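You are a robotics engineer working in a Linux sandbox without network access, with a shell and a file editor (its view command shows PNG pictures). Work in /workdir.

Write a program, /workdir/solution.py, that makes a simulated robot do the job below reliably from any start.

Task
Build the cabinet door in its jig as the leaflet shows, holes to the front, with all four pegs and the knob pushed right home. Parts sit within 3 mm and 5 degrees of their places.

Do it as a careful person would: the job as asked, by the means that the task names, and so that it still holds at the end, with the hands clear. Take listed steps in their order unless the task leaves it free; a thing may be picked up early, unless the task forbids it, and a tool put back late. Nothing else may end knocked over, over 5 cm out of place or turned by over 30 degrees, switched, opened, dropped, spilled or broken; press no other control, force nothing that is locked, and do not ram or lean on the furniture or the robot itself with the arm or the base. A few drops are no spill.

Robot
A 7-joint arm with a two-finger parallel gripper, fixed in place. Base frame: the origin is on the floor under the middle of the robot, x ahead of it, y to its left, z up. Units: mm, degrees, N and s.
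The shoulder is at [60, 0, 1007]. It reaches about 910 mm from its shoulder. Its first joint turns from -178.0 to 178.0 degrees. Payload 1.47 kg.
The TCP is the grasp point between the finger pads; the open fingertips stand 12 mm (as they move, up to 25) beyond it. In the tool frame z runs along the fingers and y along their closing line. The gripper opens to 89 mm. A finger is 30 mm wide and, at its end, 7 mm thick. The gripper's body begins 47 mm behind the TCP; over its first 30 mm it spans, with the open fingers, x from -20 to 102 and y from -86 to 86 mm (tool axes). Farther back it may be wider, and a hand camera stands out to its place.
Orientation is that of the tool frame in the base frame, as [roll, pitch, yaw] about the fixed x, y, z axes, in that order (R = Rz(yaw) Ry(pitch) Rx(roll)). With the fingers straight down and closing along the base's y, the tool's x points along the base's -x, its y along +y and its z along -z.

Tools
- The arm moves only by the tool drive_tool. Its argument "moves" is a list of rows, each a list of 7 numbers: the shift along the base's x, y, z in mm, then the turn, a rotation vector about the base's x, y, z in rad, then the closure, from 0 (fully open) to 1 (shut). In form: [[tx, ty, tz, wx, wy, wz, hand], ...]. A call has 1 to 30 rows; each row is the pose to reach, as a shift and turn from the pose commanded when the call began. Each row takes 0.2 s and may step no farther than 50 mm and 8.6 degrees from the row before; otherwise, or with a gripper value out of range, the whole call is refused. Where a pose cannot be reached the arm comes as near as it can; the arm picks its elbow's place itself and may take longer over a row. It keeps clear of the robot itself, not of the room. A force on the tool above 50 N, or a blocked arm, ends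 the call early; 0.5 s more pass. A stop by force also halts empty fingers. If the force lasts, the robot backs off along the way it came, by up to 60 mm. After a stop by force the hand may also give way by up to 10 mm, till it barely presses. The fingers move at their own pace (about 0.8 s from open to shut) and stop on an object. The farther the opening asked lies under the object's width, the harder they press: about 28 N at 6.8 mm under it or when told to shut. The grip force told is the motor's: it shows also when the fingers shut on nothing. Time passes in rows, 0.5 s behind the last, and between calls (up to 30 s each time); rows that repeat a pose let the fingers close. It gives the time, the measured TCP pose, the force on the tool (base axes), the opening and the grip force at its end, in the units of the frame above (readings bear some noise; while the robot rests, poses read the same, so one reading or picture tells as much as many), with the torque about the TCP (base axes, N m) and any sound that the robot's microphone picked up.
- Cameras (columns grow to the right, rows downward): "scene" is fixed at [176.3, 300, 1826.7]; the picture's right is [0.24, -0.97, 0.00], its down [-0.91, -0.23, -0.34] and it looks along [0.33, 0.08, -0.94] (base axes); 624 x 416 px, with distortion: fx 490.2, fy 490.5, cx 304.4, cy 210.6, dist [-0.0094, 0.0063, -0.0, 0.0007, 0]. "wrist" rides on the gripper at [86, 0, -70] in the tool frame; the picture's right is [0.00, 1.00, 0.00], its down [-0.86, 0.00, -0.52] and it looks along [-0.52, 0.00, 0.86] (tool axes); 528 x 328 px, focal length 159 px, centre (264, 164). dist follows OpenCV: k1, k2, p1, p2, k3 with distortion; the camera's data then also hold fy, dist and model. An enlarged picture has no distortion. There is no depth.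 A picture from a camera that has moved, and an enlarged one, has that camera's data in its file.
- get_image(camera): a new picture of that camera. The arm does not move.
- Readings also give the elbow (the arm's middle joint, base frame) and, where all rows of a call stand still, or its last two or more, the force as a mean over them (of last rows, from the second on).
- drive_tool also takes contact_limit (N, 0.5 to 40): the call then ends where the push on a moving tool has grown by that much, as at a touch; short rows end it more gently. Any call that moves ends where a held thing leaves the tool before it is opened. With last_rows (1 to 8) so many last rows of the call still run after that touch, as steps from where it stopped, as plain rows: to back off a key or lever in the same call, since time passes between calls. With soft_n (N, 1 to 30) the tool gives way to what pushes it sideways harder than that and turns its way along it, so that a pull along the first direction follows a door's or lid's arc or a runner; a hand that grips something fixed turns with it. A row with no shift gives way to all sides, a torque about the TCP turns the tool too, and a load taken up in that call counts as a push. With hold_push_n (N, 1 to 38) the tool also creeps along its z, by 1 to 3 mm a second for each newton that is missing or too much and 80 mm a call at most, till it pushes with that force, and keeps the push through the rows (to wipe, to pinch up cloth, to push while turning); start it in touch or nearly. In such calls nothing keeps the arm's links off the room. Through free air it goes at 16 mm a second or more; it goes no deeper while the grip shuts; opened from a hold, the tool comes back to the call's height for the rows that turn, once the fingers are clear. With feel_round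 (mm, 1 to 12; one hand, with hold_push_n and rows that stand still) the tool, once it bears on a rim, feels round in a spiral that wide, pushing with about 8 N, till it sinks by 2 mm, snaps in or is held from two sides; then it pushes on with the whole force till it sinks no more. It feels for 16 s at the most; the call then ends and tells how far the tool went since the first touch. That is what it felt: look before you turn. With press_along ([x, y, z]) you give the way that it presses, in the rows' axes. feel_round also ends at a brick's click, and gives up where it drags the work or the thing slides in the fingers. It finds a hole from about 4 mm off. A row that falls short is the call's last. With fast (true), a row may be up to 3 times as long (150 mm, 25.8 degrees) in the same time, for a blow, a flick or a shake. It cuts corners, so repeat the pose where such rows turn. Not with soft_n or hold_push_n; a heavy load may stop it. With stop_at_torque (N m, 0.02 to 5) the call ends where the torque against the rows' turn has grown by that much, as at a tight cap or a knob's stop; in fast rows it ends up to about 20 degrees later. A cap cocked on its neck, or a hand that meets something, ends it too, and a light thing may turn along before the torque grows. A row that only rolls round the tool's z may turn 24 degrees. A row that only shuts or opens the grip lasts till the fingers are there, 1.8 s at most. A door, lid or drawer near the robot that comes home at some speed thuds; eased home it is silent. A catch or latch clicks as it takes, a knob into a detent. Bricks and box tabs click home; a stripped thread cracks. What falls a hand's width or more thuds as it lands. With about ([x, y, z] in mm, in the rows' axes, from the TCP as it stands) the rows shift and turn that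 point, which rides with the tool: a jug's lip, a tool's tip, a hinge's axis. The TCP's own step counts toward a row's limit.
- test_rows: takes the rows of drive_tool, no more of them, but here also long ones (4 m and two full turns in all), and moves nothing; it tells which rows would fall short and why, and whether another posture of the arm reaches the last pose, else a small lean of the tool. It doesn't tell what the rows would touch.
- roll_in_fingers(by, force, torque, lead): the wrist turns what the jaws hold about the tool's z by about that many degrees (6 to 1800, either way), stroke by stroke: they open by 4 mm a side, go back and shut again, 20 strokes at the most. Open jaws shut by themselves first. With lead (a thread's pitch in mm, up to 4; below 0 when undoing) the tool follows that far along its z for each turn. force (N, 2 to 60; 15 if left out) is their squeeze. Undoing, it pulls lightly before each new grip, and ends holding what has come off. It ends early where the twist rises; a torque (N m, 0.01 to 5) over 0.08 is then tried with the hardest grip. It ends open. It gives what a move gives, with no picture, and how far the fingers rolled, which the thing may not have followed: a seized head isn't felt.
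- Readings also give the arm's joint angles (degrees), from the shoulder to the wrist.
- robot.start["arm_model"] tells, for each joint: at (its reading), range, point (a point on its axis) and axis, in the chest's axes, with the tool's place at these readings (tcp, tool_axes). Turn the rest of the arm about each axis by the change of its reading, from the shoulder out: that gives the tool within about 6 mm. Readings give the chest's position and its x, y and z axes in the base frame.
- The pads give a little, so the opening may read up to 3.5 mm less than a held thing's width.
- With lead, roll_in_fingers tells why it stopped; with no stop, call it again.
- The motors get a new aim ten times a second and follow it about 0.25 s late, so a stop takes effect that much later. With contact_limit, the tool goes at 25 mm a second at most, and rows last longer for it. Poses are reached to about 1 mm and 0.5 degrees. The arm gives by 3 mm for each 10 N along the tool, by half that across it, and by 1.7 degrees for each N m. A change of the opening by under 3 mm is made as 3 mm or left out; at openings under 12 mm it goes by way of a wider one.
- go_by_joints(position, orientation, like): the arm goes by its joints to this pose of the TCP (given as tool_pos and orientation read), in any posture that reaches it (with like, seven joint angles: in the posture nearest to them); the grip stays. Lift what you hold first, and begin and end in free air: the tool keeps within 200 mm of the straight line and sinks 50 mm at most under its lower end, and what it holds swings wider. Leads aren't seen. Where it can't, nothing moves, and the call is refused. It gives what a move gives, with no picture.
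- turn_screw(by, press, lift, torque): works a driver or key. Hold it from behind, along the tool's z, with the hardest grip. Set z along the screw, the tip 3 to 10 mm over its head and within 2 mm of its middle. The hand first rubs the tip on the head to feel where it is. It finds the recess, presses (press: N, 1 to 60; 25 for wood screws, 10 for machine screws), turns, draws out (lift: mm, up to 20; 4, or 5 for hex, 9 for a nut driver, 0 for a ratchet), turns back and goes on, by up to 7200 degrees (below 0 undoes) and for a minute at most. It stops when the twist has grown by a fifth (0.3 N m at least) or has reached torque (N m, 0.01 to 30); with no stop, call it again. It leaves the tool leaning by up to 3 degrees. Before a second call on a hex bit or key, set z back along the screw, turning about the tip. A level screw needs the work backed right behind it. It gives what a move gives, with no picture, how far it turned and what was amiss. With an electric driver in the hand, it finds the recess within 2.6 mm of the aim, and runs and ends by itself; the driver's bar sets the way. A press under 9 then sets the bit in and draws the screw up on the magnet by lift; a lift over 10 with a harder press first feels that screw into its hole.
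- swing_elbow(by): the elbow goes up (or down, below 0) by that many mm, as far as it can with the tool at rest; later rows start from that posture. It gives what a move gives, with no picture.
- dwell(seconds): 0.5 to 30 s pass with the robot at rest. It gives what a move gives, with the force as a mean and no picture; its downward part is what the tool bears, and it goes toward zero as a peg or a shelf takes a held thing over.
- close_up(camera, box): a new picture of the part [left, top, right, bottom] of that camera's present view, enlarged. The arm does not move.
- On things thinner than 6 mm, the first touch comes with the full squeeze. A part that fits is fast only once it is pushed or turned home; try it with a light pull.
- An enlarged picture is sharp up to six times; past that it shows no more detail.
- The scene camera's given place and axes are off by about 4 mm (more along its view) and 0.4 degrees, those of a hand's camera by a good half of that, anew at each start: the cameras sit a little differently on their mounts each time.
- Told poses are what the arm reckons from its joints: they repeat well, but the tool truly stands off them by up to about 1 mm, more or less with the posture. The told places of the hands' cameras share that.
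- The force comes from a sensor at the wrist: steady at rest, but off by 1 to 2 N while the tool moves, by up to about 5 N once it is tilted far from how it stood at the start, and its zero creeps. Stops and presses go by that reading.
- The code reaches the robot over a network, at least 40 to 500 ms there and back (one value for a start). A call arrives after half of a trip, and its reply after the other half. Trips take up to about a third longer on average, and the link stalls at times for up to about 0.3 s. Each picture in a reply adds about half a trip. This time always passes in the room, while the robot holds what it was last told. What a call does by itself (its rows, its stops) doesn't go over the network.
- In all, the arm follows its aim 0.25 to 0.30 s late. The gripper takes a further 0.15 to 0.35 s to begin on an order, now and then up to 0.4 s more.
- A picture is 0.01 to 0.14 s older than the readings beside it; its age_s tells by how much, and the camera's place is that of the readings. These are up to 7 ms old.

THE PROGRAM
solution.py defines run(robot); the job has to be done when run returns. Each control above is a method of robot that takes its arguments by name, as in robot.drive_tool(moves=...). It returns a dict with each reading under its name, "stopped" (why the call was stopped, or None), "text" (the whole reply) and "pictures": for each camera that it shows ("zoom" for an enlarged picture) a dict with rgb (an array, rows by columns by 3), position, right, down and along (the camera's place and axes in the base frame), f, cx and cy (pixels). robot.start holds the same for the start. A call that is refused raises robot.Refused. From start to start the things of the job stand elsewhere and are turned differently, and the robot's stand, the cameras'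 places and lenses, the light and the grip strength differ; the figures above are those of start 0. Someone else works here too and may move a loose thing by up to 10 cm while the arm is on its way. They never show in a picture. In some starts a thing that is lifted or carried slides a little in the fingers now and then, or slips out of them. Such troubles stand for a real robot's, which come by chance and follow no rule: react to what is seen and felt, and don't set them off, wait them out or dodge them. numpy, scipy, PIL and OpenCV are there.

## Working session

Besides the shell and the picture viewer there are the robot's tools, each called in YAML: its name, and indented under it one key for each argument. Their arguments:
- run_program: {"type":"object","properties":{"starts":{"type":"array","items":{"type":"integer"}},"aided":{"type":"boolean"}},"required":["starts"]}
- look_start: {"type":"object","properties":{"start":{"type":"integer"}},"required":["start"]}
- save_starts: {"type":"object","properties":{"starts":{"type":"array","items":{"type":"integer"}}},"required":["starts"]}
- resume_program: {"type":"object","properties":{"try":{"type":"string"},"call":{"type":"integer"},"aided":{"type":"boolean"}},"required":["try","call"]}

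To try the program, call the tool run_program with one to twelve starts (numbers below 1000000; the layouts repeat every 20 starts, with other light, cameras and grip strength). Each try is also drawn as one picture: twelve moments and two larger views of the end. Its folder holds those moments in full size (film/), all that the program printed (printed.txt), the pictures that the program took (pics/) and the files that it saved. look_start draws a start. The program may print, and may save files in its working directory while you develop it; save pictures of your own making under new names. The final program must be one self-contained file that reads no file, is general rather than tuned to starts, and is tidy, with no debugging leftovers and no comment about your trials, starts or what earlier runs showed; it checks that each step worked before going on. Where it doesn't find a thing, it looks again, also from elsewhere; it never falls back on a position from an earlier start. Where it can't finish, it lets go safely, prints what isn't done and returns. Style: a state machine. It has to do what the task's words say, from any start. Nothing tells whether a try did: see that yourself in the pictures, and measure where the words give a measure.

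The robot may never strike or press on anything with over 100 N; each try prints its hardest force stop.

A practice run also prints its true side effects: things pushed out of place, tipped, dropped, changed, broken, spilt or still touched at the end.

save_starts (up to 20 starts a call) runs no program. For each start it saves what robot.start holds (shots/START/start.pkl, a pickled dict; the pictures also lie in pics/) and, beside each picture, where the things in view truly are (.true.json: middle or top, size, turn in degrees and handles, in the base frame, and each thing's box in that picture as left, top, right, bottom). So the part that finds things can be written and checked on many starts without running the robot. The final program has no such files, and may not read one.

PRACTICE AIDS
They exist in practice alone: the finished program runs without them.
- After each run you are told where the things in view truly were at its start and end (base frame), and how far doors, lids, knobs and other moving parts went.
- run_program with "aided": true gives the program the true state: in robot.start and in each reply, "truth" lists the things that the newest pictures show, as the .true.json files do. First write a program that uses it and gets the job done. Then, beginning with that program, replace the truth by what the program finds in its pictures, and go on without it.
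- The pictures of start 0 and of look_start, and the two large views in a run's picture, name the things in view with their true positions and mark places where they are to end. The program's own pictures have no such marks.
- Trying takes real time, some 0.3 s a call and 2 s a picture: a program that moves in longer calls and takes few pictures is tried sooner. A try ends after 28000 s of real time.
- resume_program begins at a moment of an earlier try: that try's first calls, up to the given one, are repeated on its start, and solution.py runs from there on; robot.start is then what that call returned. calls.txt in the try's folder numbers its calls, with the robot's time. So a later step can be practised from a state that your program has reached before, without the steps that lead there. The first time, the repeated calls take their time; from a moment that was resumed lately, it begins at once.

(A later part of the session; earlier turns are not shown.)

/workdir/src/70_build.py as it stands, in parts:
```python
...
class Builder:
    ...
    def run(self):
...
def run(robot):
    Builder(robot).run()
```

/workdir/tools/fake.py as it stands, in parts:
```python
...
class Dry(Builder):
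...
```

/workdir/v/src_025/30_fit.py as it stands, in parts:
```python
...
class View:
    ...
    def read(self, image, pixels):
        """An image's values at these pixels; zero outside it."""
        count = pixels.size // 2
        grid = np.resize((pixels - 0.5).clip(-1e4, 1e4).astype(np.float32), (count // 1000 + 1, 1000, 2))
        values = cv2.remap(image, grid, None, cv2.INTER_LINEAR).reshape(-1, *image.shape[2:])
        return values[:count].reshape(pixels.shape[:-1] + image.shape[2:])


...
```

```bash
cd /workdir && cat src/70_build.py
```

```text
# ---------------------------------------------------------------------------
# The job, as a state machine: each state returns the next one
# ---------------------------------------------------------------------------

# The hand's poses on the jig for measuring it; and for looking over the bench, with the x of each picture's middle.
CLOSE_STATIONS = [shift(120, -50, 170) @ downward(180, -25), shift(0, -20, 150) @ downward(180),
                  shift(-60, 0, 170) @ downward(-90)]
FRONT_STATION = shift(0, -140, 200) @ downward(0, 25)
TOURS = [[(shift(40, -120, 310) @ downward(180, -25), (60, -230, 350)),
          (shift(0, 20, 320) @ downward(180), (-150, 150)),
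          (shift(-120, -230, 255) @ downward(-50, 20), (-230, 60)),
          (shift(300, -230, 255) @ downward(50, 20), (0, 320))],
         [(shift(-330, -60, 280) @ downward(90), (-330, -100)),
          (shift(-100, 60, 320) @ downward(-120), (-200, 100)),
          (shift(200, 40, 320) @ downward(150), (100, 400)),
          (shift(60, -150, 290) @ downward(90), (-60, 200)),
          (shift(440, -130, 270) @ downward(120), (250, 500))]]


class Builder:
    ROUNDS = 20     # how often one step may be taken up anew
    SEARCHES = 5    # how often the bench is searched for one step
    # For each look at a fitted part: how proud a peg may then stand, and the force of the press that else follows.
    CHECKS = [(0.7, 22), (1.3, 32), (2.0, 32), (2.5, 0)]
    # Where a part is tried in its opening: how far along the jig and how far across it.
    TRIES = [(0, 0), (0, -1.4), (0, 1.4), (1.5, 0), (-1.5, 0), (3, 0), (-3, 0)]

    def __init__(self, robot):
        self.arm = Arm(robot)
        self.eyes = Eyes(robot, self.arm)
        self.steps = leaflet()
        self.bench = self.step = self.planner = self.plan = None
        self.rounds = self.searches = 0
        self.checks = []    # those that are left for a part that has been let go in its berth

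    def run(self):
        state = self.find_jig
        while state:
            try:
                state = state()
            except Trouble as trouble:
                print(f'{state.__name__}: {trouble}')
                self.rounds += 1
                remedy = self.trace_slip if isinstance(trouble, Slip) else self.recover
                state = remedy if self.rounds < self.ROUNDS else self.give_up

    # -- Finding things --

    def find_jig(self):
        """Look for the jig where the scene camera looks, then beside that."""
        scene, self.bench = self.eyes.whole['scene'].pose, None
        bearing = heading(scene[:3, 3] + scene[:3, 2] * (BENCH_TOP - scene[2, 3]) / scene[2, 2])
        aside = (0, -40, 40, -80, 80)[self.rounds % 5]
        area = patch(turn(Z, bearing + aside - 90) @ shift(0, 560, BENCH_TOP), span(1100), span(700))
        self.arm.travel(area.pose @ shift(0, -20, 330) @ downward(180, -20), [Thing(area.shape, shift(z=270) @ area.pose)])
        view = self.eyes.look('wrist', apply(area.pose, box_corners(span(1100), span(700), [0])))
        view.learn_grey()
        if not (jig := find_level([view], JIG, area, [])):
            raise Trouble('the jig was not found')
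        jig.pose = shift(*jig.place[:2], BENCH_TOP) @ turn(Z, heading(jig.pose[:3, 0]))
        self.bench = Bench(jig, self.steps)
        return self.calibrate

    def calibrate(self):
        """Measure the jig, and with it how the wrist camera sits."""
        jig, views = self.bench.jig, []
        for station in CLOSE_STATIONS:
            self.stand_at(station)
            views += [self.look_over('wrist', span(170, x), [-40, 45], [0, 80]) for x in (-85, 85)]
        doubts = {jig: doubt([3, 3, 0], [0, 0, 0.6]), views[0].mount: doubt([2, 2, 3], 0.3)}
        if measure(views, [jig], [], doubts, 10).support < 0.4:
            raise Trouble('the jig could not be measured')
        self.bench = Bench(jig, self.steps)
        return self.choose

    def look_around(self):
        """Look over the bench from several sides, and from others if that was in vain."""
        bench, views = self.bench, []
        for station, middles in TOURS[self.searches % len(TOURS)]:
            self.stand_at(shift(self.searches // 2 * 70) @ station)
            self.arm.set_gap(FULL_GAP)
            here = [self.look_over('wrist', span(360, x), [-215, 100]) for x in middles]
            if not views and not self.searches:
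                here[0].learn_grey()
            mount = copy.copy(here[0].mount)    # the arm errs a little, in each posture in its own way
            for view in here:
                view.mount = mount
            views += here
        self.searches += 1
        if not bench.find_fixtures(views):
            raise Trouble('the racks were not found')
        above = [self.look_over('scene', span(360, x), [-215, 100]) for x in (-170, 150)]
        above[0].learn_grey()
        measure(above, bench.things(), bench.things(), {above[0].mount: doubt([3, 3, 6], 0.35)}, 22)
        bench.take_stock(views + above)
        return self.choose

    # -- One step of the leaflet --

    def choose(self):
        step = next((step for step in self.steps if not step.part), None)
        if not step:
            return self.inspect
        if step is not self.step:
            self.step, self.rounds, self.searches = step, 0, 0
        self.rounds += 1
        self.planner, self.plan = Planner(self.arm, self.bench, step), None
        if self.rounds >= self.ROUNDS:
            return self.give_up
        if self.bench.stock(step.kind):
            return self.approach
        return self.look_around if self.searches < self.SEARCHES else self.give_up

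    def approach(self):
        """Hover before a part and make sure of where it lies."""
        self.plan = self.planner.plan()
        for _ in range(4):
            part = self.plan.part
            if self.arm.gap > self.plan.gap + 3:
                self.arm.set_gap(self.plan.gap)
            self.go(self.plan.hover)
            if not self.bench.confirm([self.eyes.look('wrist', part.corners, 12)], part):
                return self.look_around
            self.plan = self.planner.plan()
            distance, angle = apart(self.arm.aim, self.plan.hover)
            if self.plan.part is part and distance < 25 and angle < 16:
                return self.grasp if self.plan.gap else self.drag
        raise Trouble(f'the {self.step.name} could not be measured')

    def drag(self):
        """Slide a part to where the fingers have room to take it."""
        arm, plan = self.arm, self.plan
        arm.set_gap(0)
        arm.drive(plan.hover)
        arm.drive(shift(z=10) @ plan.pick, limit=6)
        if not arm.drive(shift(z=-20) @ plan.pick, pace=2, limit=4):
            arm.drive(shift(z=-5) @ arm.aim)
            arm.drive(shift(*(plan.berth.pose() - plan.start)[:3, 3]) @ arm.aim, pace=5, limit=20)
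            plan.part.pose = plan.berth.pose()
        arm.drive(shift(z=40) @ arm.aim)
        return self.choose

    def grasp(self):
        arm, plan = self.arm, self.plan
        arm.set_gap(plan.gap)
        arm.drive(plan.hover)
        touched = not arm.drive(plan.pick, limit=8)
        if touched and apart(arm.aim, plan.pick)[0] > 4:
            raise Trouble('the fingers met something')
        if not touched and hand_at(shift(z=-3) @ plan.pick, plan.gap).clearance(self.bench.obstacles(plan.part), 0) < 0:
            touched = not arm.drive(shift(z=-6) @ plan.pick, pace=1, limit=4)   # feel for what the part lies on
            if not touched:
                arm.drive(plan.pick)
        if touched:
            arm.drive(shift(z=0.7 + fingertip(plan.grip.width) - fingertip(plan.gap)) @ arm.aim)
        arm.set_gap(0)
        if not -3.8 < arm.gap - plan.grip.width < 2.5:
            raise Trouble(f'the fingers did not close on the {self.step.name} as they should')
        arm.held, arm.in_hand = plan.part, inv(arm.aim) @ plan.start
        if not arm.drive(shift(z=35) @ arm.aim, limit=38):
            arm.held = None
            raise Trouble(f'the {self.step.name} does not come up')
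        return self.carry

    def carry(self):
        """Bring the part before its berth, and see how it has kept its place in the fingers."""
        porch = self.plan.berth.porch
        for stop in self.planner.stops(porch):
            with contextlib.suppress(NoWay):
                self.go(stop)
        self.go(porch @ inv(self.arm.in_hand))
        self.sight_held()
        return self.fit

    def fit(self):
        """Line the part up and put it in; if it does not go in, draw it back and measure it anew."""
        arm, berth = self.arm, self.plan.berth
        plug = berth.final and self.step.kind.plug
        for attempt in range(5 if plug else 3):
            self.align()
            if self.push(attempt) if plug else self.lower():
                return self.release
            back = berth.mouth + STAND_OFF + 10 - berth.proud(arm.held)
            arm.drive(shift(*(-back * berth.inward)) @ arm.aim, limit=25)
            if not plug:
                arm.drive(shift(*(berth.nominal[:3, :3] @ berth.lead)) @ arm.aim, limit=6)
            arm.rest()
            self.sight_held()
        raise Trouble(f'the {self.step.name} does not go in')

    def release(self):
        arm, part, berth = self.arm, self.plan.part, self.plan.berth
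        gap = self.planner.opening(part, berth.pose(max(berth.proud(part), 0) + 3), arm.grip)
        arm.held, part.pose, self.checks = None, berth.pose(), self.CHECKS * berth.final
        arm.set_gap(gap or arm.gap + 8)
        arm.drive(arm.aim @ shift(z=-HOVER), 15)
        if berth.final:
            return self.check
        self.bench.let_settle(part)
        return self.choose

    def check(self):
        """See that the part is right home, and press it if it is not."""
        part, berth = self.plan.part, self.plan.berth
        tolerance, force = self.checks[0]
        there = self.sight_seated() or self.feel_seated()
        silent = part.shape is KNOB and force and not self.arm.snapped
        self.step.done = there and berth.proud(part) < (tolerance if part.shape is PEG else 2.2) and not silent
        if there and force and not self.step.done:
            del self.checks[0]
            self.press(force)
            return self.check
        self.checks = []
        if there and not (self.step.done or self.step.kind.plug):
            raise Trouble(f'the {self.step.name} does not go right home')
        self.bench.loose.remove(part)
        if not there:
            raise Trouble(f'the {self.step.name} is not in its place')
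        self.step.part, part.pose = part, self.bench.jig.pose @ self.step.seat
        return self.choose

    # -- The ends --

    def inspect(self):
        """Draw the hand away, and see that the door stands true in its jig."""
        jig, door = self.bench.jig, joined(self.bench.door, self.bench.jig.pose)
        self.stand_at(FRONT_STATION)
        views = [self.look_over('wrist', span(170, x), [-40, 10], [0, 240]) for x in (-85, 85)]
        doubts = {door: doubt(0.7, [0.7, 0.1, 0.1], shift(z=50)), views[0].mount: doubt(0.7, 0.2)}
        share = measure(views, [door, jig], [door, jig], doubts, 10).share
        off = np.abs(door.corners - apply(jig.pose, door.shape.corners)).max()
        left = [f'the {step.name} is not right home' for step in self.steps if not step.done]
        left += ['the door does not stand true in its jig'] * bool(share < SEEN or off > 3)
        print('Not done: ' + '; '.join(left) if left else 'The door is built.')

    def trace_slip(self):
        """Find out where a part is that has left the fingers: in its berth, or else somewhere on the bench."""
        berth = self.plan.berth
        self.back_off()
        self.checks = self.CHECKS * bool(berth.final and berth.holds(self.plan.part) and self.feel_seated())
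        return self.check if self.checks else self.look_around

    def recover(self):
        """Get clear after a trouble, and go on from what is then seen."""
        arm, plan = self.arm, self.plan
        if not self.step:
            return self.find_jig
        if plan:
            plan.grip.cost += 5
        self.back_off()
        if self.checks:
            return self.check
        if arm.held and (plan := self.planner.plan_anew(plan.berth)):
            self.plan, arm.in_hand = plan, inv(plan.grip.pose)
            return self.carry
        self.let_go()
        return self.look_around

    def give_up(self):
        print('Not done:', ', '.join(step.name for step in self.steps if not step.done) or 'the last look at the door')
        for means in (self.back_off, self.let_go, lambda: self.stand_at(TOURS[0][0][0])) if self.step else ():
            with contextlib.suppress(Trouble):
                means()

    # -- Means --

    def go(self, pose):
        self.arm.travel(pose, self.bench.obstacles(but=self.arm.held))

    def stand_at(self, station):
        """Go to a pose on the jig, or as near to it as the arm reaches with ease and the things leave room."""
        pose = self.bench.jig.pose @ station
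        for _ in range(12):
            if hand_at(pose, FULL_GAP).clearance(self.bench.obstacles(), 20) < 20:
                pose = shift(z=20) @ pose
            elif not any(strain < 45 for strain, _ in self.arm.kinematics.postures(pose)):
                pose = shift(*(25 * np.sign(450 - np.linalg.norm(pose[:2, 3])) * unit(pose[:2, 3]))) @ pose
            else:
                break
        self.go(pose)

    def look_over(self, camera, x, y, z=(0,)):
        return self.eyes.look(camera, apply(self.bench.jig.pose, box_corners(x, y, z)))

    def back_off(self):
        """Draw the hand back from what it touches, with what it holds."""
        arm = self.arm
        if not arm.held and arm.closure == 1:
            arm.set_gap(arm.gap + 13)
        if arm.clearance(arm.aim, self.bench.obstacles(but=arm.held), arm.ROOM) < arm.ROOM:
            way = arm.aim[:3, 2]
            if arm.held:
                berth = self.plan.berth
                way = berth.inward if berth.holds(arm.held, 2 * STAND_OFF) else -Z
            with contextlib.suppress(Trouble):
                arm.drive(shift(*(-50 * way)) @ arm.aim, limit=25)

    def let_go(self):
        """Lower what is in the hand onto a free place of the bench, however it sits in the fingers."""
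        arm, bench, part = self.arm, self.bench, self.arm.held
        if not part:
            return
        for _, berth in self.planner.spare_places(part, turned_like(inv(bench.jig.pose) @ part.pose))[:8]:
            with contextlib.suppress(Trouble):
                self.go(berth.pose(50) @ inv(arm.in_hand))
                break
        with contextlib.suppress(Trouble):
            arm.drive(shift(z=BENCH_TOP - 20 - part.corners[:, 2].min()) @ arm.aim, limit=5)
        arm.held = None
        bench.let_settle(part)
        self.back_off()

    def sight(self, part, sure, unsure, strays, more_views=()):
        """Measure a part together with the host of its berth; return the share of its edges that was found.

        It is sought where it should be, with little and with much doubt, and then from some stray poses."""
        bench, berth, expected = self.bench, self.plan.berth, part.pose
        depths = apply(inv(berth.host.pose), part.corners) @ berth.way
        views = [self.eyes.look('scene', part.corners, 35), self.eyes.look('wrist', part.corners, 20), *more_views]
        if np.ptp(depths) > 100:
            views.append(self.eyes.look('wrist', part.corners[depths > depths.max() - 10], 30))
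        scene, things = views[0], [thing for thing in bench.things(but=part)
                                   if thing not in bench.door and thing.shape is not berth.host.shape] + [berth.host]

        def attempt(pose, spread, reach):
            part.pose, berth.host.pose, scene.mount = pose, berth.nominal, copy.copy(self.eyes.mounts['scene'])
            doubts = {part: spread, berth.host: doubt([0.9, 0.5, 0.6], [0.6, 0.05, 0.1], shift(z=60)),
                      scene.mount: doubt(1.2, 0.1, inv(scene.pose) @ pose)}
            return measure(views, [part, berth.host], [part, *things], doubts, reach).share, part.pose, berth.host.pose

        far = 10 + part.shape.radius / 15
        results = [attempt(expected, sure, 5), attempt(expected, unsure, far)]
        odds = np.array([(1 + 2.5 / part.shape.radius) * results[0][0], results[1][0]])
        if strays and odds.max() < 0.66:
            swarm = Swarm(views, part.shape, things)
            results += [attempt(pose, unsure / 2, far / 2) for pose in strays(swarm)]
            shares, poses, _ = map(np.array, zip(*results))
            odds = np.r_[odds, 0.82 * shares[2:]] * (0.3 + swarm.colour(poses, swarm.inner)[0])
        share, part.pose, berth.host.pose = results[odds.argmax()]
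        return share

    def sight_held(self, slid=True):
        """Measure the part in the hand, which may have `slid` or swung in the fingers; tell how far it did."""
        arm, part = self.arm, self.arm.held
        expected, pads = part.pose, inv(arm.in_hand) @ shift(z=15)

        def strays(swarm):
            steps = 14 * CHANCE.normal(size=(2, 3000, 3))
            poses = expected @ pads @ nudges(steps[0] * (X + Z), steps[1] * Y) @ inv(pads)
            return swarm.climb(poses, False, arm.pose[:3, 1])[:4]

        sure = doubt(0.35, 0.25, pads)
        unsure = doubt([4, 0.5, 4], [0.3, 3, 0.3], pads) if slid else sure
        if self.sight(part, sure, unsure, strays if slid and not self.step.kind.plug else None) < 0.33:
            part.pose = expected
            raise Trouble(f'the {self.step.name} is not seen in the fingers')
        arm.in_hand = inv(arm.pose) @ part.pose
        return np.abs(part.corners - apply(expected, part.shape.corners)).max()

    def sight_seated(self):
        """Measure the part that has been put into its berth; tell whether it is there."""
        part, berth = self.plan.part, self.plan.berth
        along, mouth = np.abs(berth.way), shift(*(part.shape.high * berth.way / 2))
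        unsure = doubt(0.5 + 4 * along, min(3, 50 / part.shape.radius) * (1.1 - along), mouth)
        views = []
        if self.step.kind.plug:     # from straight ahead, a plug that sags looks like one that stands proud
            views.append(self.eyes.look('wrist', part.corners, 20))
            with contextlib.suppress(Trouble):
                self.arm.drive(shift(*-70 * np.sign(berth.seat[0, 3]) * berth.nominal[:3, 0]) @ self.arm.aim, limit=6)
        outs = [berth.pose(out) for out in (0, 6, 12, 18)]
        share = self.sight(part, doubt(0.4 + 1.5 * along, 0.3), unsure, lambda _: outs, views)
        return share > (0.48 if part.shape is PEG else 0.3)

    def align(self):
        """Line the part up before its opening. A panel is seen edge-on, which tells little in front of other wood."""
        arm, berth = self.arm, self.plan.berth
        for _ in range(3):
            left = arm.aim
            if berth.final and self.planner.placing_cost(arm.held, arm.grip, berth) == np.inf:
                raise Trouble(f'the {self.step.name} has slid too far in the fingers')
            arrived = arm.drive(berth.pose(berth.mouth + STAND_OFF) @ inv(arm.in_hand), limit=6)
            if not arrived:
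                arm.drive(left, limit=15)
            arm.rest()
            if self.sight_held(arm.held.shape is not PANEL) < 1.2 and arrived:
                break

    def lower(self):
        """Lower the part into its berth, trying a little to each side where it meets a rim; tell whether it is in."""
        arm, part, berth = self.arm, self.plan.part, self.plan.berth
        short = min(self.planner.shortfall(part, arm.grip, berth), (0.7 if berth.early else 0.25) * berth.mouth)
        seated = berth.pose(short or (-3 if berth.mouth else -0.5)) @ inv(arm.in_hand)
        for x, y in self.TRIES:
            goal = shift(*(berth.nominal[:3, :2] @ [x, y])) @ seated
            arm.drive(shift(z=(arm.aim - goal)[2, 3]) @ goal, limit=6)
            arm.drive(goal, pace=1.5, limit=5)
            if berth.proud(part) < short + (5 if berth.mouth else 9):
                return True
            arm.drive(shift(z=4) @ arm.aim)
            arm.rest()
        return berth.proud(part) < short + berth.mouth / 4

    def push(self, attempt):
        """Push the plug in the hand into its hole; tell whether it went in."""
        arm, part, berth = self.arm, self.plan.part, self.plan.berth
        aside = shift(*(berth.nominal[:3, [0, 2]] @ self.TRIES[attempt]))
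        arm.drive(aside @ berth.pose(berth.mouth + STAND_OFF) @ inv(arm.in_hand), limit=6)
        idle = arm.force
        arm.drive(aside @ berth.pose(-3) @ inv(arm.in_hand), limit=6)
        if berth.proud(part) + berth.give > berth.mouth - 6:
            arm.shove(berth.inward, 10 + 2 * attempt, berth.proud(part) + berth.give, idle)
        if berth.proud(part) + 0.8 * berth.give > berth.mouth - 4:
            return False
        arm.shove(berth.inward, 19, berth.proud(part) + berth.give + 3, idle)
        return True

    @contextlib.contextmanager
    def fingertips(self, out):
        """Set the shut fingers `out` mm before the head of the part in the berth, and take them away afterward."""
        arm, berth, head = self.arm, self.plan.berth, self.step.kind.head.pose
        tip = apply(head, [-15 * self.step.kind.plug, 0, fingertip(0)])
        aside = apply(self.plan.part.pose, tip) - apply(berth.pose(), tip)
        before = shift(*aside) @ berth.pose(out) @ head
        arm.set_gap(0)
        self.go(before @ shift(z=-HOVER / 2))
        arm.drive(before, limit=6)
        yield
        arm.drive(before, 5)
        arm.drive(before @ shift(z=-HOVER / 2), 15)
        arm.set_gap(30)

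    def feel_seated(self):
        """Feel for the part in its berth; tell whether it is there."""
        arm, part, berth = self.arm, self.plan.part, self.plan.berth
        part.pose = berth.pose()
        with self.fingertips(22):
            start = arm.pose
            touched = not arm.drive(shift(*(31 * berth.inward)) @ arm.aim, pace=2, limit=3.5)
            part.pose = berth.pose(23 + berth.give / 5 - (arm.pose - start)[:3, 3] @ berth.inward)
        return touched

    def press(self, force):
        """Press the part in the berth home."""
        berth = self.plan.berth
        with self.fingertips(8):
            self.arm.shove(berth.inward, force, berth.proud(self.plan.part) + berth.give + 15, self.arm.force)


def run(robot):
    Builder(robot).run()
```

```bash
cd /workdir && cat src/10_geom.py src/25_kit.py src/35_hand.py src/60_bench.py; cat tools/fakeall.sh; cat tools/fake.py
```

```text
import contextlib
import copy
import functools
import itertools
from dataclasses import dataclass, replace

import cv2
import numpy as np
from scipy import linalg, ndimage
from scipy.spatial import ConvexHull
from scipy.spatial.transform import Rotation


# ---------------------------------------------------------------------------
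# Poses: 4 x 4 matrices, in mm; angles in degrees
# ---------------------------------------------------------------------------

X, Y, Z = np.eye(3)


def shift(x=0.0, y=0.0, z=0.0):
    pose = np.eye(4)
    pose[:3, 3] = x, y, z
    return pose


def turn(axis, degrees):
    return nudge([0, 0, 0, *(np.asarray(axis) * degrees)])


def nudge(six):
    """The pose of a shift (first three) and a rotation vector (last three)."""
    pose = shift(*six[:3])
    pose[:3, :3] = cv2.Rodrigues(np.radians(np.array(six[3:], float)))[0]
    return pose


def six_of(pose):
    return np.r_[pose[:3, 3], Rotation.from_matrix(pose[:3, :3]).as_rotvec(degrees=True)]


def inv(pose):
    back = np.eye(4)
    back[:3, :3] = pose[:3, :3].T
    back[:3, 3] = -pose[:3, :3].T @ pose[:3, 3]
    return back


def turned_like(pose):
    return shift(*-pose[:3, 3]) @ pose


def apply(pose, points):
    return np.asarray(points) @ pose[:3, :3].T + pose[:3, 3]


def frame(x, y, z, origin):
    pose = shift(*origin)
    pose[:3, :3] = Rotation.from_matrix(np.column_stack([x, y, z])).as_matrix()
    return pose


def unit(vector):
    return vector / np.maximum(np.linalg.norm(vector, axis=-1, keepdims=True), 1e-9)


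def heading(vector):
    return np.degrees(np.arctan2(vector[1], vector[0]))


def apart(a, b):
    """How far two poses are from each other, in mm and in degrees."""
    six = six_of(inv(a) @ b)
    return np.linalg.norm(six[:3]), np.linalg.norm(six[3:])


# ---------------------------------------------------------------------------
# The kit. Each part has the axes of the finished door: x to the right,
# y from the front to the back, z up. Fixtures have their origin on the bench.
# ---------------------------------------------------------------------------

BENCH_TOP = 740.0
RAIL_X = 127.5          # end rails and peg holes, from the middle of a stile
PANEL_X = RAIL_X / 2
HOLE_Z = 7.5            # peg holes, from the middle of a stile toward its groove
KNOB_HOLE = np.array([70.0, 0.0, 4.5])
FACE = -9.5             # the door's front
DOOR_GIVE = 0.09        # how far the door leans back under a push, for each mm over the lower pegs
SIDES = (-1, 1)

# Kinds of wood: the ranges of their warmth and redness over those of the grey bench.
PLYWOOD = np.array([[24, 80], [-3, 20]])
PALE_WOOD = np.array([[14, 40], [2, 9.5]])
PANEL_WOOD = np.array([[21, 48], [5, 12]])
DARK_WOOD = np.array([[21, 75], [9, 24]])


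def jig_shape():
    solids = [box(span(330), [-40, 45], [0, 40])]
    for side in SIDES:
        solids += [bevelled(span(40, 60 * side), span(18, -19), [40, 64], 2, 3),
                   bevelled(span(40, 60 * side), span(30, 25), [40, 80], 2, 3),
                   bevelled(span(14, 158 * side), span(40), [40, 56], 2, 3)]
    return Shape(solids, wood=PLYWOOD)


def stile_shape(groove_side, more_lines=()):
    holes = [rectangle(span(8.7, RAIL_X * side), [FACE], span(8.7, HOLE_Z * groove_side)) for side in SIDES]
    groove = rectangle(span(283), span(7), [22.5 * groove_side])
    return Shape([box(span(300), span(19), span(45))], [groove, *holes, *more_lines], PALE_WOOD,
                 [box(span(283), span(7), span(40, 12 * groove_side))])


def rail_shape(groove_sides, holed):
    tenons = [bevelled(span(27), span(6), [55 * end, 83 * end], 1.5, 3) for end in SIDES]
    lines = []
    for side in groove_sides:
        lines.append(rectangle([22.5 * side], span(7), span(110))[::2])
        lines += [rectangle([22.5 * side, 14.5 * side], span(7), [55 * end])[1:] for end in SIDES]
    if holed:
        lines += [rectangle(span(9.3), [3 * side], span(9.3, 70 * end)) for side in SIDES for end in SIDES]
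    return Shape([box(span(45), span(19), span(110)), *tenons], lines, PALE_WOOD)


def turned(*profile):
    return Solid(np.vstack([ring(radius, y) for radius, y in profile]))


JIG = jig_shape()
RAIL_RACK = Shape([box(span(80), span(220), [0, 34])], [], PLYWOOD,
                  [box(span(29), span(8, y), [5, 40]) for y in (-80, 0, 80)])
PANEL_RACK = Shape([box(span(120), span(120), [0, 26])], [], PLYWOOD,
                   [box(span(99), span(8, y), [5, 40]) for y in (-35, 35)])
TRAY = Shape([box(span(210), span(40), [0, 8]), box([-105, 45], span(16), [8, 22]), box([60, 105], span(40), [8, 24])],
             [loop(ring(5, 24, 12)[:, [0, 2, 1]] + 82.5 * X)], PLYWOOD, [box(span(10, 82.5), span(10), [10, 30])])
HINGE_STILE = stile_shape(1)
KNOB_STILE = stile_shape(-1, [loop(ring(4.6, FACE, 12) + KNOB_HOLE)])
STILES = (HINGE_STILE, KNOB_STILE)
END_RAIL = rail_shape([1], holed=True)
MIDDLE_RAIL = rail_shape(SIDES, holed=False)
PANEL = Shape([Solid(np.vstack([box_corners(span(96.4), span(6), span(119)),
                                box_corners(span(93.4), span(3), span(125))]))], wood=PANEL_WOOD)
PEG = Shape([Solid(np.vstack([box_corners(span(8), span(30), span(8)),
                              box_corners(span(5.3), span(34), span(5.3))]))], wood=DARK_WOOD)
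KNOB = Shape([turned((8.2, -20.5), (14, -16.5), (14, -7.5), (7.3, -3.5)), turned((7.3, -3.5), (7.3, 4.5)),
              turned((7.3, 4.5), (9, 8.5)), turned((4.25, 8.5), (4.25, 19.3), (3.2, 20.5))],
             wood=DARK_WOOD)

# The holes and grooves that tell a part's sides apart: (middle, outward direction, direction across).
HOLLOWS = {
    HINGE_STILE: [([x, FACE, HOLE_Z], -Y, X) for x in (-RAIL_X, RAIL_X)]
    + [([x, 0, 22.5], Z, Y) for x in (-RAIL_X, 0, RAIL_X)],
    KNOB_STILE: [([x, FACE, -HOLE_Z], -Y, X) for x in (-RAIL_X, RAIL_X)] + [(KNOB_HOLE + FACE * Y, -Y, X)]
    + [([x, 0, -22.5], -Z, Y) for x in (-RAIL_X, 0, RAIL_X)],
    END_RAIL: [([22.5, 0, z], X, Y) for z in (-30, 0, 30)]}


# ---------------------------------------------------------------------------
# The hand, in tool axes
# ---------------------------------------------------------------------------

FULL_GAP = 88.8


def fingertip(gap):
    """How far the fingertips stand beyond the TCP: they swing on 55 mm links."""
    return np.sqrt(55 ** 2 - (gap / 2 - 8.9) ** 2) - 30.04


@functools.lru_cache(maxsize=None)
def hand_shape(gap):
    tip, pad = fingertip(gap), gap / 2
    solids = [Solid(np.vstack([box_corners(span(42), span(106), [-45]),
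                               box_corners(span(70), span(110), [-125])])),
              Solid(np.vstack([ring(44, z, 8)[:, [0, 2, 1]] for z in (-125, -300)])),
              Solid(np.vstack([box_corners([70, 111], span(38), [-60, -100]),
                               box_corners([36], span(20), [-125])])),
              box([-57, -30], span(36), [-116, -78])]
    for side in SIDES:
        solids += [box(span(31), [side * pad, side * (pad + 7)], [tip - 46, tip]),
                   box(span(18), [side * (pad + 7), side * (pad + 13)], [tip - 46, tip - 8]),
                   Solid(np.vstack([box_corners(span(30), [side * (pad + 4), side * (pad + 18)], [tip - 40]),
                                    box_corners(span(30), [side * 14, side * (0.6 * pad + 58)], [-62, -95])]))]
    return Shape(solids)


def hand_at(pose, gap):
    return Thing(hand_shape(round(gap)), pose)


def downward(yaw=0.0, tilt=0.0):
    """The hand pointing down with its camera toward -y, then tilted to point toward +y, then yawed."""
    return turn(Z, yaw) @ turn(X, tilt) @ frame(-Y, -X, -Z, [0, 0, 0])


# ---------------------------------------------------------------------------
# What is known about the bench
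# ---------------------------------------------------------------------------

SEEN = 0.3      # the rating from which on a thing counts as seen


def first(entry):
    return entry[0]


def find_level(views, shape, area, things):
    """The fixture of a shape that stands on an area, or None."""
    swarm = Swarm(views, shape, [area, *things])
    poses = swarm.climb(swarm.scatter([UPRIGHT], area), free=False)
    rating, thing = max((swarm.examine(pose @ yaw, level=True) for pose in poses[:4] for yaw in turns(Z, 2)), key=first)
    return thing if rating > SEEN else None


def hollowness(views, thing, others):
    """Above zero if the views show dark where a thing should have holes and grooves; below if they don't."""
    total = 0.0
    for view, (middle, outward, across) in itertools.product(views, HOLLOWS[thing.shape]):
        points = apply(thing.pose, middle + np.outer([-6.8, 6.8, -1.5, 0, 1.5], across))
        pixels, depth = view.project(points)
        facing = unit(view.pose[:3, 3] - points[3]) @ thing.pose[:3, :3] @ outward
        if facing > max(0.2, 0.35 * depth[3] / view.focal[0]) and view.shows(points, others).all():
            light = view.read(view.image, pixels).mean(axis=1)
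            total += np.clip((light[:2].min() - light[2:].min()) / 5 - 1, -1, 1)
    return total


class Bench:
    def __init__(self, jig, steps):
        self.jig, self.steps = jig, steps
        self.kinds = {step.kind.shape: step.kind for step in steps}
        self.top = patch(jig.pose, [-480, 680], [-215, 165])
        self.bounds = Thing(Shape([box(span(3000), [-230, 900], [-300, 0]),
                                   box(span(3000), [165, 900], [0, 270])]), jig.pose)
        self.fixtures = {JIG: jig}
        self.loose = []
        self.phantoms = []      # parts that were not there at a closer look

    @property
    def door(self):
        return [step.part for step in self.steps if step.part]

    def things(self, but=None):
        return [thing for thing in [*self.fixtures.values(), *self.door, *self.loose] if thing is not but]

    def obstacles(self, but=None):
        return [self.bounds] + self.things(but)

    def stock(self, kind):
        return [part for part in self.loose if part.shape is kind.shape]

    def missing(self, kind):
        return sum(step.kind is kind and not step.part for step in self.steps) - len(self.stock(kind))

    def slots(self, shape):
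        """The fixture that holds parts of a shape, and their seats on it."""
        if shape in (END_RAIL, MIDDLE_RAIL):
            return self.fixtures[RAIL_RACK], [shift(0, y, 89) for y in ((-80, 80) if shape is END_RAIL else [0])]
        if shape is PANEL:
            return self.fixtures[PANEL_RACK], [shift(0, y, 68.5) for y in (-35, 35)]
        if shape is PEG:
            return self.fixtures[TRAY], [shift(x, 0, 26) for x in range(-95, 40, 10)]
        return self.fixtures[TRAY], [shift(82.5, 0, 32.5) @ turn(X, -90)] if shape is KNOB else []

    def settled(self, part):
        """The pose in which a part lies level on what is right under it, or None."""
        kind, attitude, others = self.kinds[part.shape], turned_like(part.pose), self.obstacles(but=part)
        ups = [(attitude @ symmetry @ inv(rest))[:3, 2] for rest in kind.rests for symmetry in kind.symmetries]
        up = max(ups, key=lambda up: up[2])
        lean = np.degrees(np.arccos(min(up[2], 1)))
        pose = shift(*part.place[:2]) @ resting(part.shape, turn(unit(np.cross(up, Z)), lean) @ attitude)
        levels = np.unique(np.round(4 * np.concatenate([fixture.corners[:, 2] for fixture in self.fixtures.values()])))
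        for level in levels[np.abs(levels / 4 + pose[2, 3] - part.place[2]) < 6] / 4:
            if lean < 35 and abs(Thing(part.shape, shift(z=level - 3) @ pose).clearance(others, 0) + 3) < 0.4:
                return shift(z=level) @ pose
        return None

    # -- Bringing it up to date --

    def let_settle(self, part):
        pose = self.settled(part)
        part.pose = part.pose if pose is None else pose

    def find_fixtures(self, views):
        """Find the racks and the tray, and bring the views in line with them; tell whether all are found."""
        new = [shape for shape in (RAIL_RACK, PANEL_RACK, TRAY) if shape not in self.fixtures]
        for shape in new:
            if fixture := find_level(views, shape, self.top, self.obstacles()):
                if shape is PANEL_RACK:     # it is square, and its slots run along the jig
                    fixture.pose = min((fixture.pose @ yaw for yaw in turns(Z, 4)),
                                       key=lambda pose: apart(pose, self.jig.pose)[1])
                self.fixtures[shape] = fixture
        doubts = {view.mount: doubt(0.7, 0.2) for view in views}
        doubts.update({self.fixtures[shape]: doubt([2, 2, 0.3], [0, 0, 1]) for shape in new if shape in self.fixtures})
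        measure(views, list(self.fixtures.values()), self.things(), doubts, 3)
        return len(self.fixtures) == 4

    def sightings(self, swarm, poses):
        """(rating, part) for what the views show near these poses, lying level or not."""
        found = []
        for pose in poses:
            rating, part = swarm.examine(pose, level=False)
            found.append((0.85 * rating, part))
            rack, seats = self.slots(swarm.shape)
            levels = [rack.pose @ seat @ symmetry for seat in seats for symmetry in HALF_TURNS]
            levels = [level for level in levels if np.all(np.less(apart(level, part.pose), [5, 3]))]
            level = levels[0] if levels else self.settled(part)
            if level is not None:
                found.append(swarm.examine(shift(*(part.pose - level)[:2, 3]) @ level, level=True))
        return found

    def add(self, swarm, poses, least):
        """Add the missing parts that the views show near these poses."""
        found = []
        for rating, part in self.sightings(swarm, poses):
            disproved = sum(phantom.shape is part.shape and apart(phantom.pose, part.pose)[0] < 8
                            for phantom in self.phantoms)
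            found.append((rating * 0.8 ** disproved, part))
        for rating, part in sorted(found, key=first, reverse=True):
            counted = any(other.shape.distance(apply(inv(other.pose), [part.place]), 1) < 1 for other in self.loose)
            apart_enough = not counted and part.clearance(self.loose, 0) > -3
            if rating > least and self.missing(self.kinds[part.shape]) and apart_enough:
                self.loose.append(part)

    def right_way(self, views, part, shape, known):
        """(score, pose) for the half turn in which a shape's holes and grooves best suit the views of a part."""
        poses = [part.pose @ flip for flip in HALF_TURNS]
        scores = [hollowness(views, Thing(shape, pose), self.things(but=part))
                  + 0.2 * np.diag(inv(self.jig.pose) @ pose)[1:3].sum() for pose in poses]
        scores[0] += part in known and shape is part.shape
        return max(zip(scores, poses), key=first)

    def take_stock(self, views):
        """Find all loose parts anew: where they were, in their slots, or anywhere on the bench."""
        for part in self.loose[:]:
            rating, seen = Swarm(views, part.shape, self.obstacles(but=part)).examine(part.pose, level=True)
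            if rating < 1.3 * SEEN or np.abs(seen.corners - part.corners).max() > 3 or part in self.phantoms:
                self.loose.remove(part)
        known, kinds = self.loose[:], sorted(self.kinds.values(), key=lambda kind: -kind.shape.radius)
        for anywhere, least in ((False, 0.8 * SEEN), (True, 1.4 * SEEN), (True, SEEN)):
            for kind in kinds:
                rack, seats = self.slots(kind.shape)
                if self.missing(kind) and (anywhere or seats and kind.shape is not PEG):
                    swarm = Swarm(views, kind.shape, self.obstacles())
                    self.add(swarm, swarm.climb(swarm.scatter(kind.rests, self.top, 40), free=True) if anywhere
                             else [rack.pose @ seat for seat in seats], least)
        pair = [part for part in self.loose if part.shape in STILES]
        shapes = max(itertools.permutations([part.shape for part in pair]), key=lambda shapes: sum(
            self.right_way(views, part, shape, known)[0] for part, shape in zip(pair, shapes)))
        for part, shape in zip(pair, shapes):
            part.shape = shape
        for part in self.loose:
            if part.shape in HOLLOWS:
                part.pose = self.right_way(views, part, part.shape, known)[1]

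    def confirm(self, views, part):
        """Measure a loose part anew; tell whether it is there."""
        swarm = Swarm(views, part.shape, self.obstacles(but=part))
        self.loose.remove(part)
        found = self.sightings(swarm, [part.pose])
        if max(found, key=first)[0] < 0.55:
            strays = CHANCE.normal(size=(2, 3000, 3)) * CHANCE.random((3000, 1))
            guesses = part.pose @ nudges(12 * strays[0], 12 * strays[1] / part.shape.levers)
            found += [(0.9 * rating, seen) for rating, seen in self.sightings(swarm, swarm.climb(guesses, True)[:4])]
        self.loose.append(part)
        rating, seen = max(found, key=first)
        if rating > 0.8 * SEEN:
            part.pose = seen.pose
        else:
            self.phantoms.append(part)
        return part not in self.phantoms


cd /workdir; (timeout 550 python3 -u tools/fake.py $1 > /tmp/o1 2>&1 & timeout 550 python3 -u tools/fake.py $2 > /tmp/o2 2>&1; wait); cat /tmp/o1 /tmp/o2 | uniq | sed -E 's/[A-Z]{3} c0 g16 0\/-?[0-9]+>0\/-?[0-9]+ s[0-5],[0-5] \| //g; s/PEG c[0-9]+ g1[06] 25\/-?[0-9]+v>25\/90v s[0-9],[0-9] \| //g' | cut -c1-420
# kinematic dry run of planner + travel on the 20 layouts (dev only)
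exec(open('/workdir/tools/data.py').read())
NAMES={id(v):k for k,v in list(globals().items()) if isinstance(v,Shape)}
def layout(s):
    T=json.load(open(glob.glob(f'/workdir/shots/{s}/pics/*scene*.true.json')[0]))
    T=T if isinstance(T,list) else T.get('things',T)
    m=[t for t in T if t['name']=='middle rail'][0]; R=turn(Z,m['yaw'])
    J=shift(*(np.array(m['centre'])-apply(R,[-245,-60,89])))@R
    S={'hinge stile':HINGE_STILE,'knob stile':KNOB_STILE,'end rail':END_RAIL,'middle rail':MIDDLE_RAIL,'door panel':PANEL,'square peg':PEG,'wooden knob':KNOB}
    parts=[]
    for t in T:
        if t['name'] in S:
            p=shift(*t['centre'])@turn(Z,t['yaw'])
            if t['name']=='square peg' and abs((inv(J)@p)[1,1])<0.7: p=p@turn(Z,90)
            if t['name']=='wooden knob':
                if s in (6,14,17): p=shift(*t['centre'])@R@turn(Z,{6:108,14:161,17:-13}[s])
                p=p@(turn(X,-90) if t['tilt']==0 else turn(X,90) if t['tilt']==180 else turn(X,-KNOB_LEAN))
                if t['tilt']: p=shift(z=740)@resting(KNOB,p)
            parts.append(Thing(S[t['name']],p))
    return J,parts
class Fake:
    class Refused(Exception): pass
    def __init__(self,s):
        self.start=pickle.load(open(f'/workdir/shots/{s}/start.pkl','rb')); self.k=Kinematics(self.start); self.k.low-=6; self.k.high+=6; self.k.NEAREST=130
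        self.j=np.array(self.start['joint angles']); self.p=self.k.forward(self.j)[0]; self.g=88.7; self.b=None; self.n=0; self.low=0
    def reply(self,text=''):
        return {'tool_pos':self.p[:3,3],'orientation':Rotation.from_matrix(self.p[:3,:3]).as_euler('xyz',degrees=True),'joint angles':self.j,'ft_force':[0,0,0],'finger_gap':self.g,'stopped':None,'text':text}
    def drive_tool(self,moves,**k):
        p0=self.p.copy(); self.n+=len(moves); assert len(moves)<=30
        for m in np.array(moves):
            p=p0.copy(); p[:3,3]+=m[:3]; p[:3,:3]=Rotation.from_rotvec(m[3:6]).as_matrix()@p[:3,:3]
            d,a=apart(p,self.p); assert d<49 and a<8.5,(d,a)
            j=self.k.solve(p,self.j,relax=False)
            if j is None: print('OOR',self.j); return self.reply('out of reach')
            self.p,self.j=p,j
            if self.b.arm.held: self.low=min(self.low,(inv(self.b.bench.jig.pose)@p@self.b.arm.in_hand)[1,3])
        self.g=max(88.8*(1-m[6]),self.b.plan.grip.width if self.b.plan else 0)
        return self.reply()
    def swing_elbow(self,by):
        j=self.k.solve(self.p,self.j); self.j=self.j if j is None else j; return self.reply()
    def go_by_joints(self,position,orientation,like):
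        self.n+=1
        self.p=shift(*position); self.p[:3,:3]=Rotation.from_euler('xyz',orientation,degrees=True).as_matrix(); self.j=np.array(like); return self.reply()
class Dry(Builder):
    def __init__(self,s,steps=None):
        r=Fake(s); r.b=self; self.r=r
        Builder.__init__(self,r); J,parts=layout(s)
        self.bench=b=Bench(Thing(JIG,J),self.steps); b.loose=parts
        b.fixtures.update({RAIL_RACK:Thing(RAIL_RACK,J@shift(-245,-60)),PANEL_RACK:Thing(PANEL_RACK,J@shift(260,-10)),TRAY:Thing(TRAY,J@shift(290,-140))})
        self.eyes.look=lambda *a:None; b.confirm=lambda *a:True; self.out=[]
    def sight(self,*a): return 1
    def recover(self): print('RECOVER at',self.step.name,apply(inv(self.bench.jig.pose),self.arm.pose[:3,3]))
    def inspect(self): pass
    def grasp(self):
        p=self.plan; J=self.bench.jig.pose; t=inv(J)@p.pick; e=p.berth.seat@p.grip.pose
        d=lambda t:'%d/%d%s'%(np.degrees(np.arccos(np.clip(-t[2,2],-1,1)))+.5,heading(t[:3,2]) if t[2,2]>-.99 else heading(t[:3,0]),'^' if t[2,0]>.1 else 'v' if t[2,0]<-.1 else '')
        self.out.append('%s c%.0f g%d %s>%s%s s%.0f,%.0f'%(NAMES[id(p.part.shape)][:3],p.grip.cost,p.gap-p.grip.width,d(t),d(e),('' if p.berth.final else ' PERCH')+' TIP'*p.tipped+' LOW'*(p.berth.mouth==118),self.planner.strain(p.hover),self.planner.strain(p.berth.porch@p.grip.pose)))
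        return Builder.grasp(self)
if __name__=='__main__':
    for s in map(int,sys.argv[1:]):
        t=time.time(); b=Dry(s); b.find_jig=b.choose; b.run()
        print(s,'%.0fs'%(time.time()-t),'rows',b.r.n,'y%.0f'%b.r.low,' | '.join(b.out))
```

```bash
cd /workdir && cat /tmp/t.py; export OMP_NUM_THREADS=1; (timeout 550 python3 /tmp/t.py 12 > /tmp/o1 2>&1 & timeout 550 python3 /tmp/t.py 3 > /tmp/o2 2>&1; wait); tail -40 /tmp/o1; tail -30 /tmp/o2
```

```text
__name__='x'
exec(open('/workdir/tools/fake.py').read())
b=Dry(int(sys.argv[1])); r=b.arm._route; last=[]
def route(g,t):
    o=r(g,t); last[:]=[b.arm.joints.round(),[s[1].round() for s in o[0]],o[1],[(round(c),j.round()) for c,j in b.arm.kinematics.postures(g)]]; return o
b.arm._route=route
b.find_jig=b.choose; b.run(); print(*last,sep='\n'); print(b.r.low,b.out[-3:])
OOR [-111.14  -76.77   95.38   98.5    67.46   57.92   96.31]
carry: a pose is out of reach
RECOVER at upper right peg [ 304.21 -166.76  114.01]
[-131.  -62.  110.   97.   89.   69.   86.]
[array([-131.,  -60.,  108.,   96.,   87.,   71.,   88.]), array([-10.,  35.,  17., 100.,  16.,  29., 124.])]
True
[(12, array([-10.,  35.,  17., 100.,  16.,  29., 124.]))]
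-183.03666639787366 ['PEG c9 g16 25/84v>25/90v s0,0', 'PEG c9 g16 25/90v>25/90v s0,10', 'PEG c10 g16 25/91v>25/90v s0,0']
OOR [-18.81  -7.7   34.86 140.07  34.18 -14.45  15.64]
approach: a pose is out of reach
RECOVER at knob [277.08 -91.66 317.5 ]
[ 29. -10.   2. 127.  10.  39. 158.]
[array([ 29., -10.,   2., 127.,  10.,  39., 158.]), array([ 29.,  -3.,  -9., 136.,  78., -31., -57.])]
False
[(17, array([ 17.,  34.,  -6., 145.,  26., -58.,   3.])), (68, array([  -8.,   15.,   11.,  138., -150.,   36.,  161.]))]
-176.3364125422021 ['PEG c10 g16 25/96v>25/90v s4,4', 'PEG c14 g10 25/89v>25/90v s3,0', 'PEG c8 g16 25/90v>25/90v s3,0']
```

```bash
cd /workdir && cat > /tmp/t2.py <<'E'
__name__='x'
exec(open('/workdir/tools/fake.py').read())
b=Dry(int(sys.argv[1])); r=b.arm._route; last=[]
def route(g,t):
    o=r(g,t); last.append((b.step.name,b.arm.joints.round(),[s[1].round() for s in o[0]],o[1])); return o
b.arm._route=route
b.find_jig=b.choose; b.run()
for l in last[-int(sys.argv[2]):]: print(l[0],l[1],*l[2],l[3])
E
export OMP_NUM_THREADS=1; (timeout 550 python3 /tmp/t2.py 12 9 > /tmp/o1 2>&1 & timeout 550 python3 /tmp/t2.py 14 9 > /tmp/o2 2>&1; wait); cat /tmp/o1 /tmp/o2
```

```text
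OOR [-111.14  -76.77   95.38   98.5    67.46   57.92   96.31]
carry: a pose is out of reach
RECOVER at upper right peg [ 304.21 -166.76  114.01]
lower right peg [ 55.  16. -15. 122.  18.  18. 161.] [ 55.  16. -15. 122.  18.  18. 161.] [-16.  21.  21. 122.  25.  22. 116.] False
lower right peg [ 14.  20.  -9. 120.  44.  27. 103.] [ 14.  20.  -9. 120.  44.  27. 103.] [-17.  24.  20. 117.  20.  22. 123.] False
lower right peg [ 13.  29. -10. 110.  45.  27. 108.] [ 15.  26. -12. 110.  42.  29. 111.] [ -8.  33.  16. 104.  14.  25. 133.] True
lower right peg [ -8.  33.  16. 104.  14.  25. 133.] [ -8.  33.  16. 104.  14.  25. 133.] [  1.  20.  20. 122.  15.  17. 140.] True
upper left peg [ 15.  20.  14. 117.   8.  21. 155.] [ 15.  20.  14. 117.   8.  21. 155.] [-16.  21.  21. 122.  25.  22. 116.] False
upper left peg [-12.  26.  20. 118.  23.  20. 119.] [-12.  23.  19. 117.  22.  23. 120.] [ -8.  29.  18. 109.  16.  24. 128.] True
upper left peg [ -6.  29.  17. 109.  18.  24. 127.] [ -6.  29.  17. 109.  18.  24. 127.] [-32. -12.  78. 129.  20.  30. 168.] True
upper right peg [-86. -12. 122. 109.  20.  41. 162.] [-86. -12. 122. 109.  20.  41. 162.] [-19.  30.  19. 106.  20.  30. 114.] False
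upper right peg [-131.  -62.  110.   97.   89.   69.   86.] [-131.  -60.  108.   96.   87.   71.   88.] [-10.  35.  17. 100.  16.  29. 124.] True
OOR [-124.38  -61.46  107.65   96.53   88.43   67.59   93.89]
carry: a pose is out of reach
RECOVER at upper right peg [ 279.67 -120.05   96.58]
lower right peg [ 55.  16. -14. 123.  17.  18. 161.] [ 55.  16. -14. 123.  17.  18. 161.] [-12.  17.  22. 127.  28.  19. 117.] False
lower right peg [ 18.  22.  -7. 121.  47.  22. 105.] [ 20.  19. -10. 121.  43.  25. 109.] [ -5.  26.  19. 115.  17.  20. 130.] True
lower right peg [ 22.  25.  -9. 113.  41.  26. 114.] [ 22.  25.  -9. 113.  41.  26. 114.] [  1.  20.  20. 122.  15.  17. 140.] True
upper left peg [ 42.  19. -14. 116.  29.  23. 141.] [ 42.  19. -14. 116.  29.  23. 141.] [-19.  28.  19. 110.  21.  28. 115.] False
upper left peg [ 11.  32. -11. 104.  45.  33. 101.] [ 11.  30. -13. 104.  42.  36. 104.] [-10.  34.  17. 100.  15.  29. 125.] True
upper left peg [ 15.  34. -12.  98.  41.  35. 110.] [ 15.  34. -12.  98.  41.  35. 110.] [-31. -12.  77. 128.  20.  30. 168.] True
upper right peg [-80. -15. 114. 108.  24.  43. 159.] [-80. -15. 114. 108.  24.  43. 159.] [-18.  25.  20. 115.  22.  25. 116.] False
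upper right peg [-123.  -58.  109.  105.   88.   65.   87.] [-122.  -56.  107.  105.   86.   66.   88.] [-10.  33.  17. 102.  15.  27. 126.] True
upper right peg [-124.  -61.  108.   97.   88.   68.   94.] [-124.  -61.  108.   97.   88.   68.   94.] [ 14.   8.   4. 116.  18.  35. 141.] True
```

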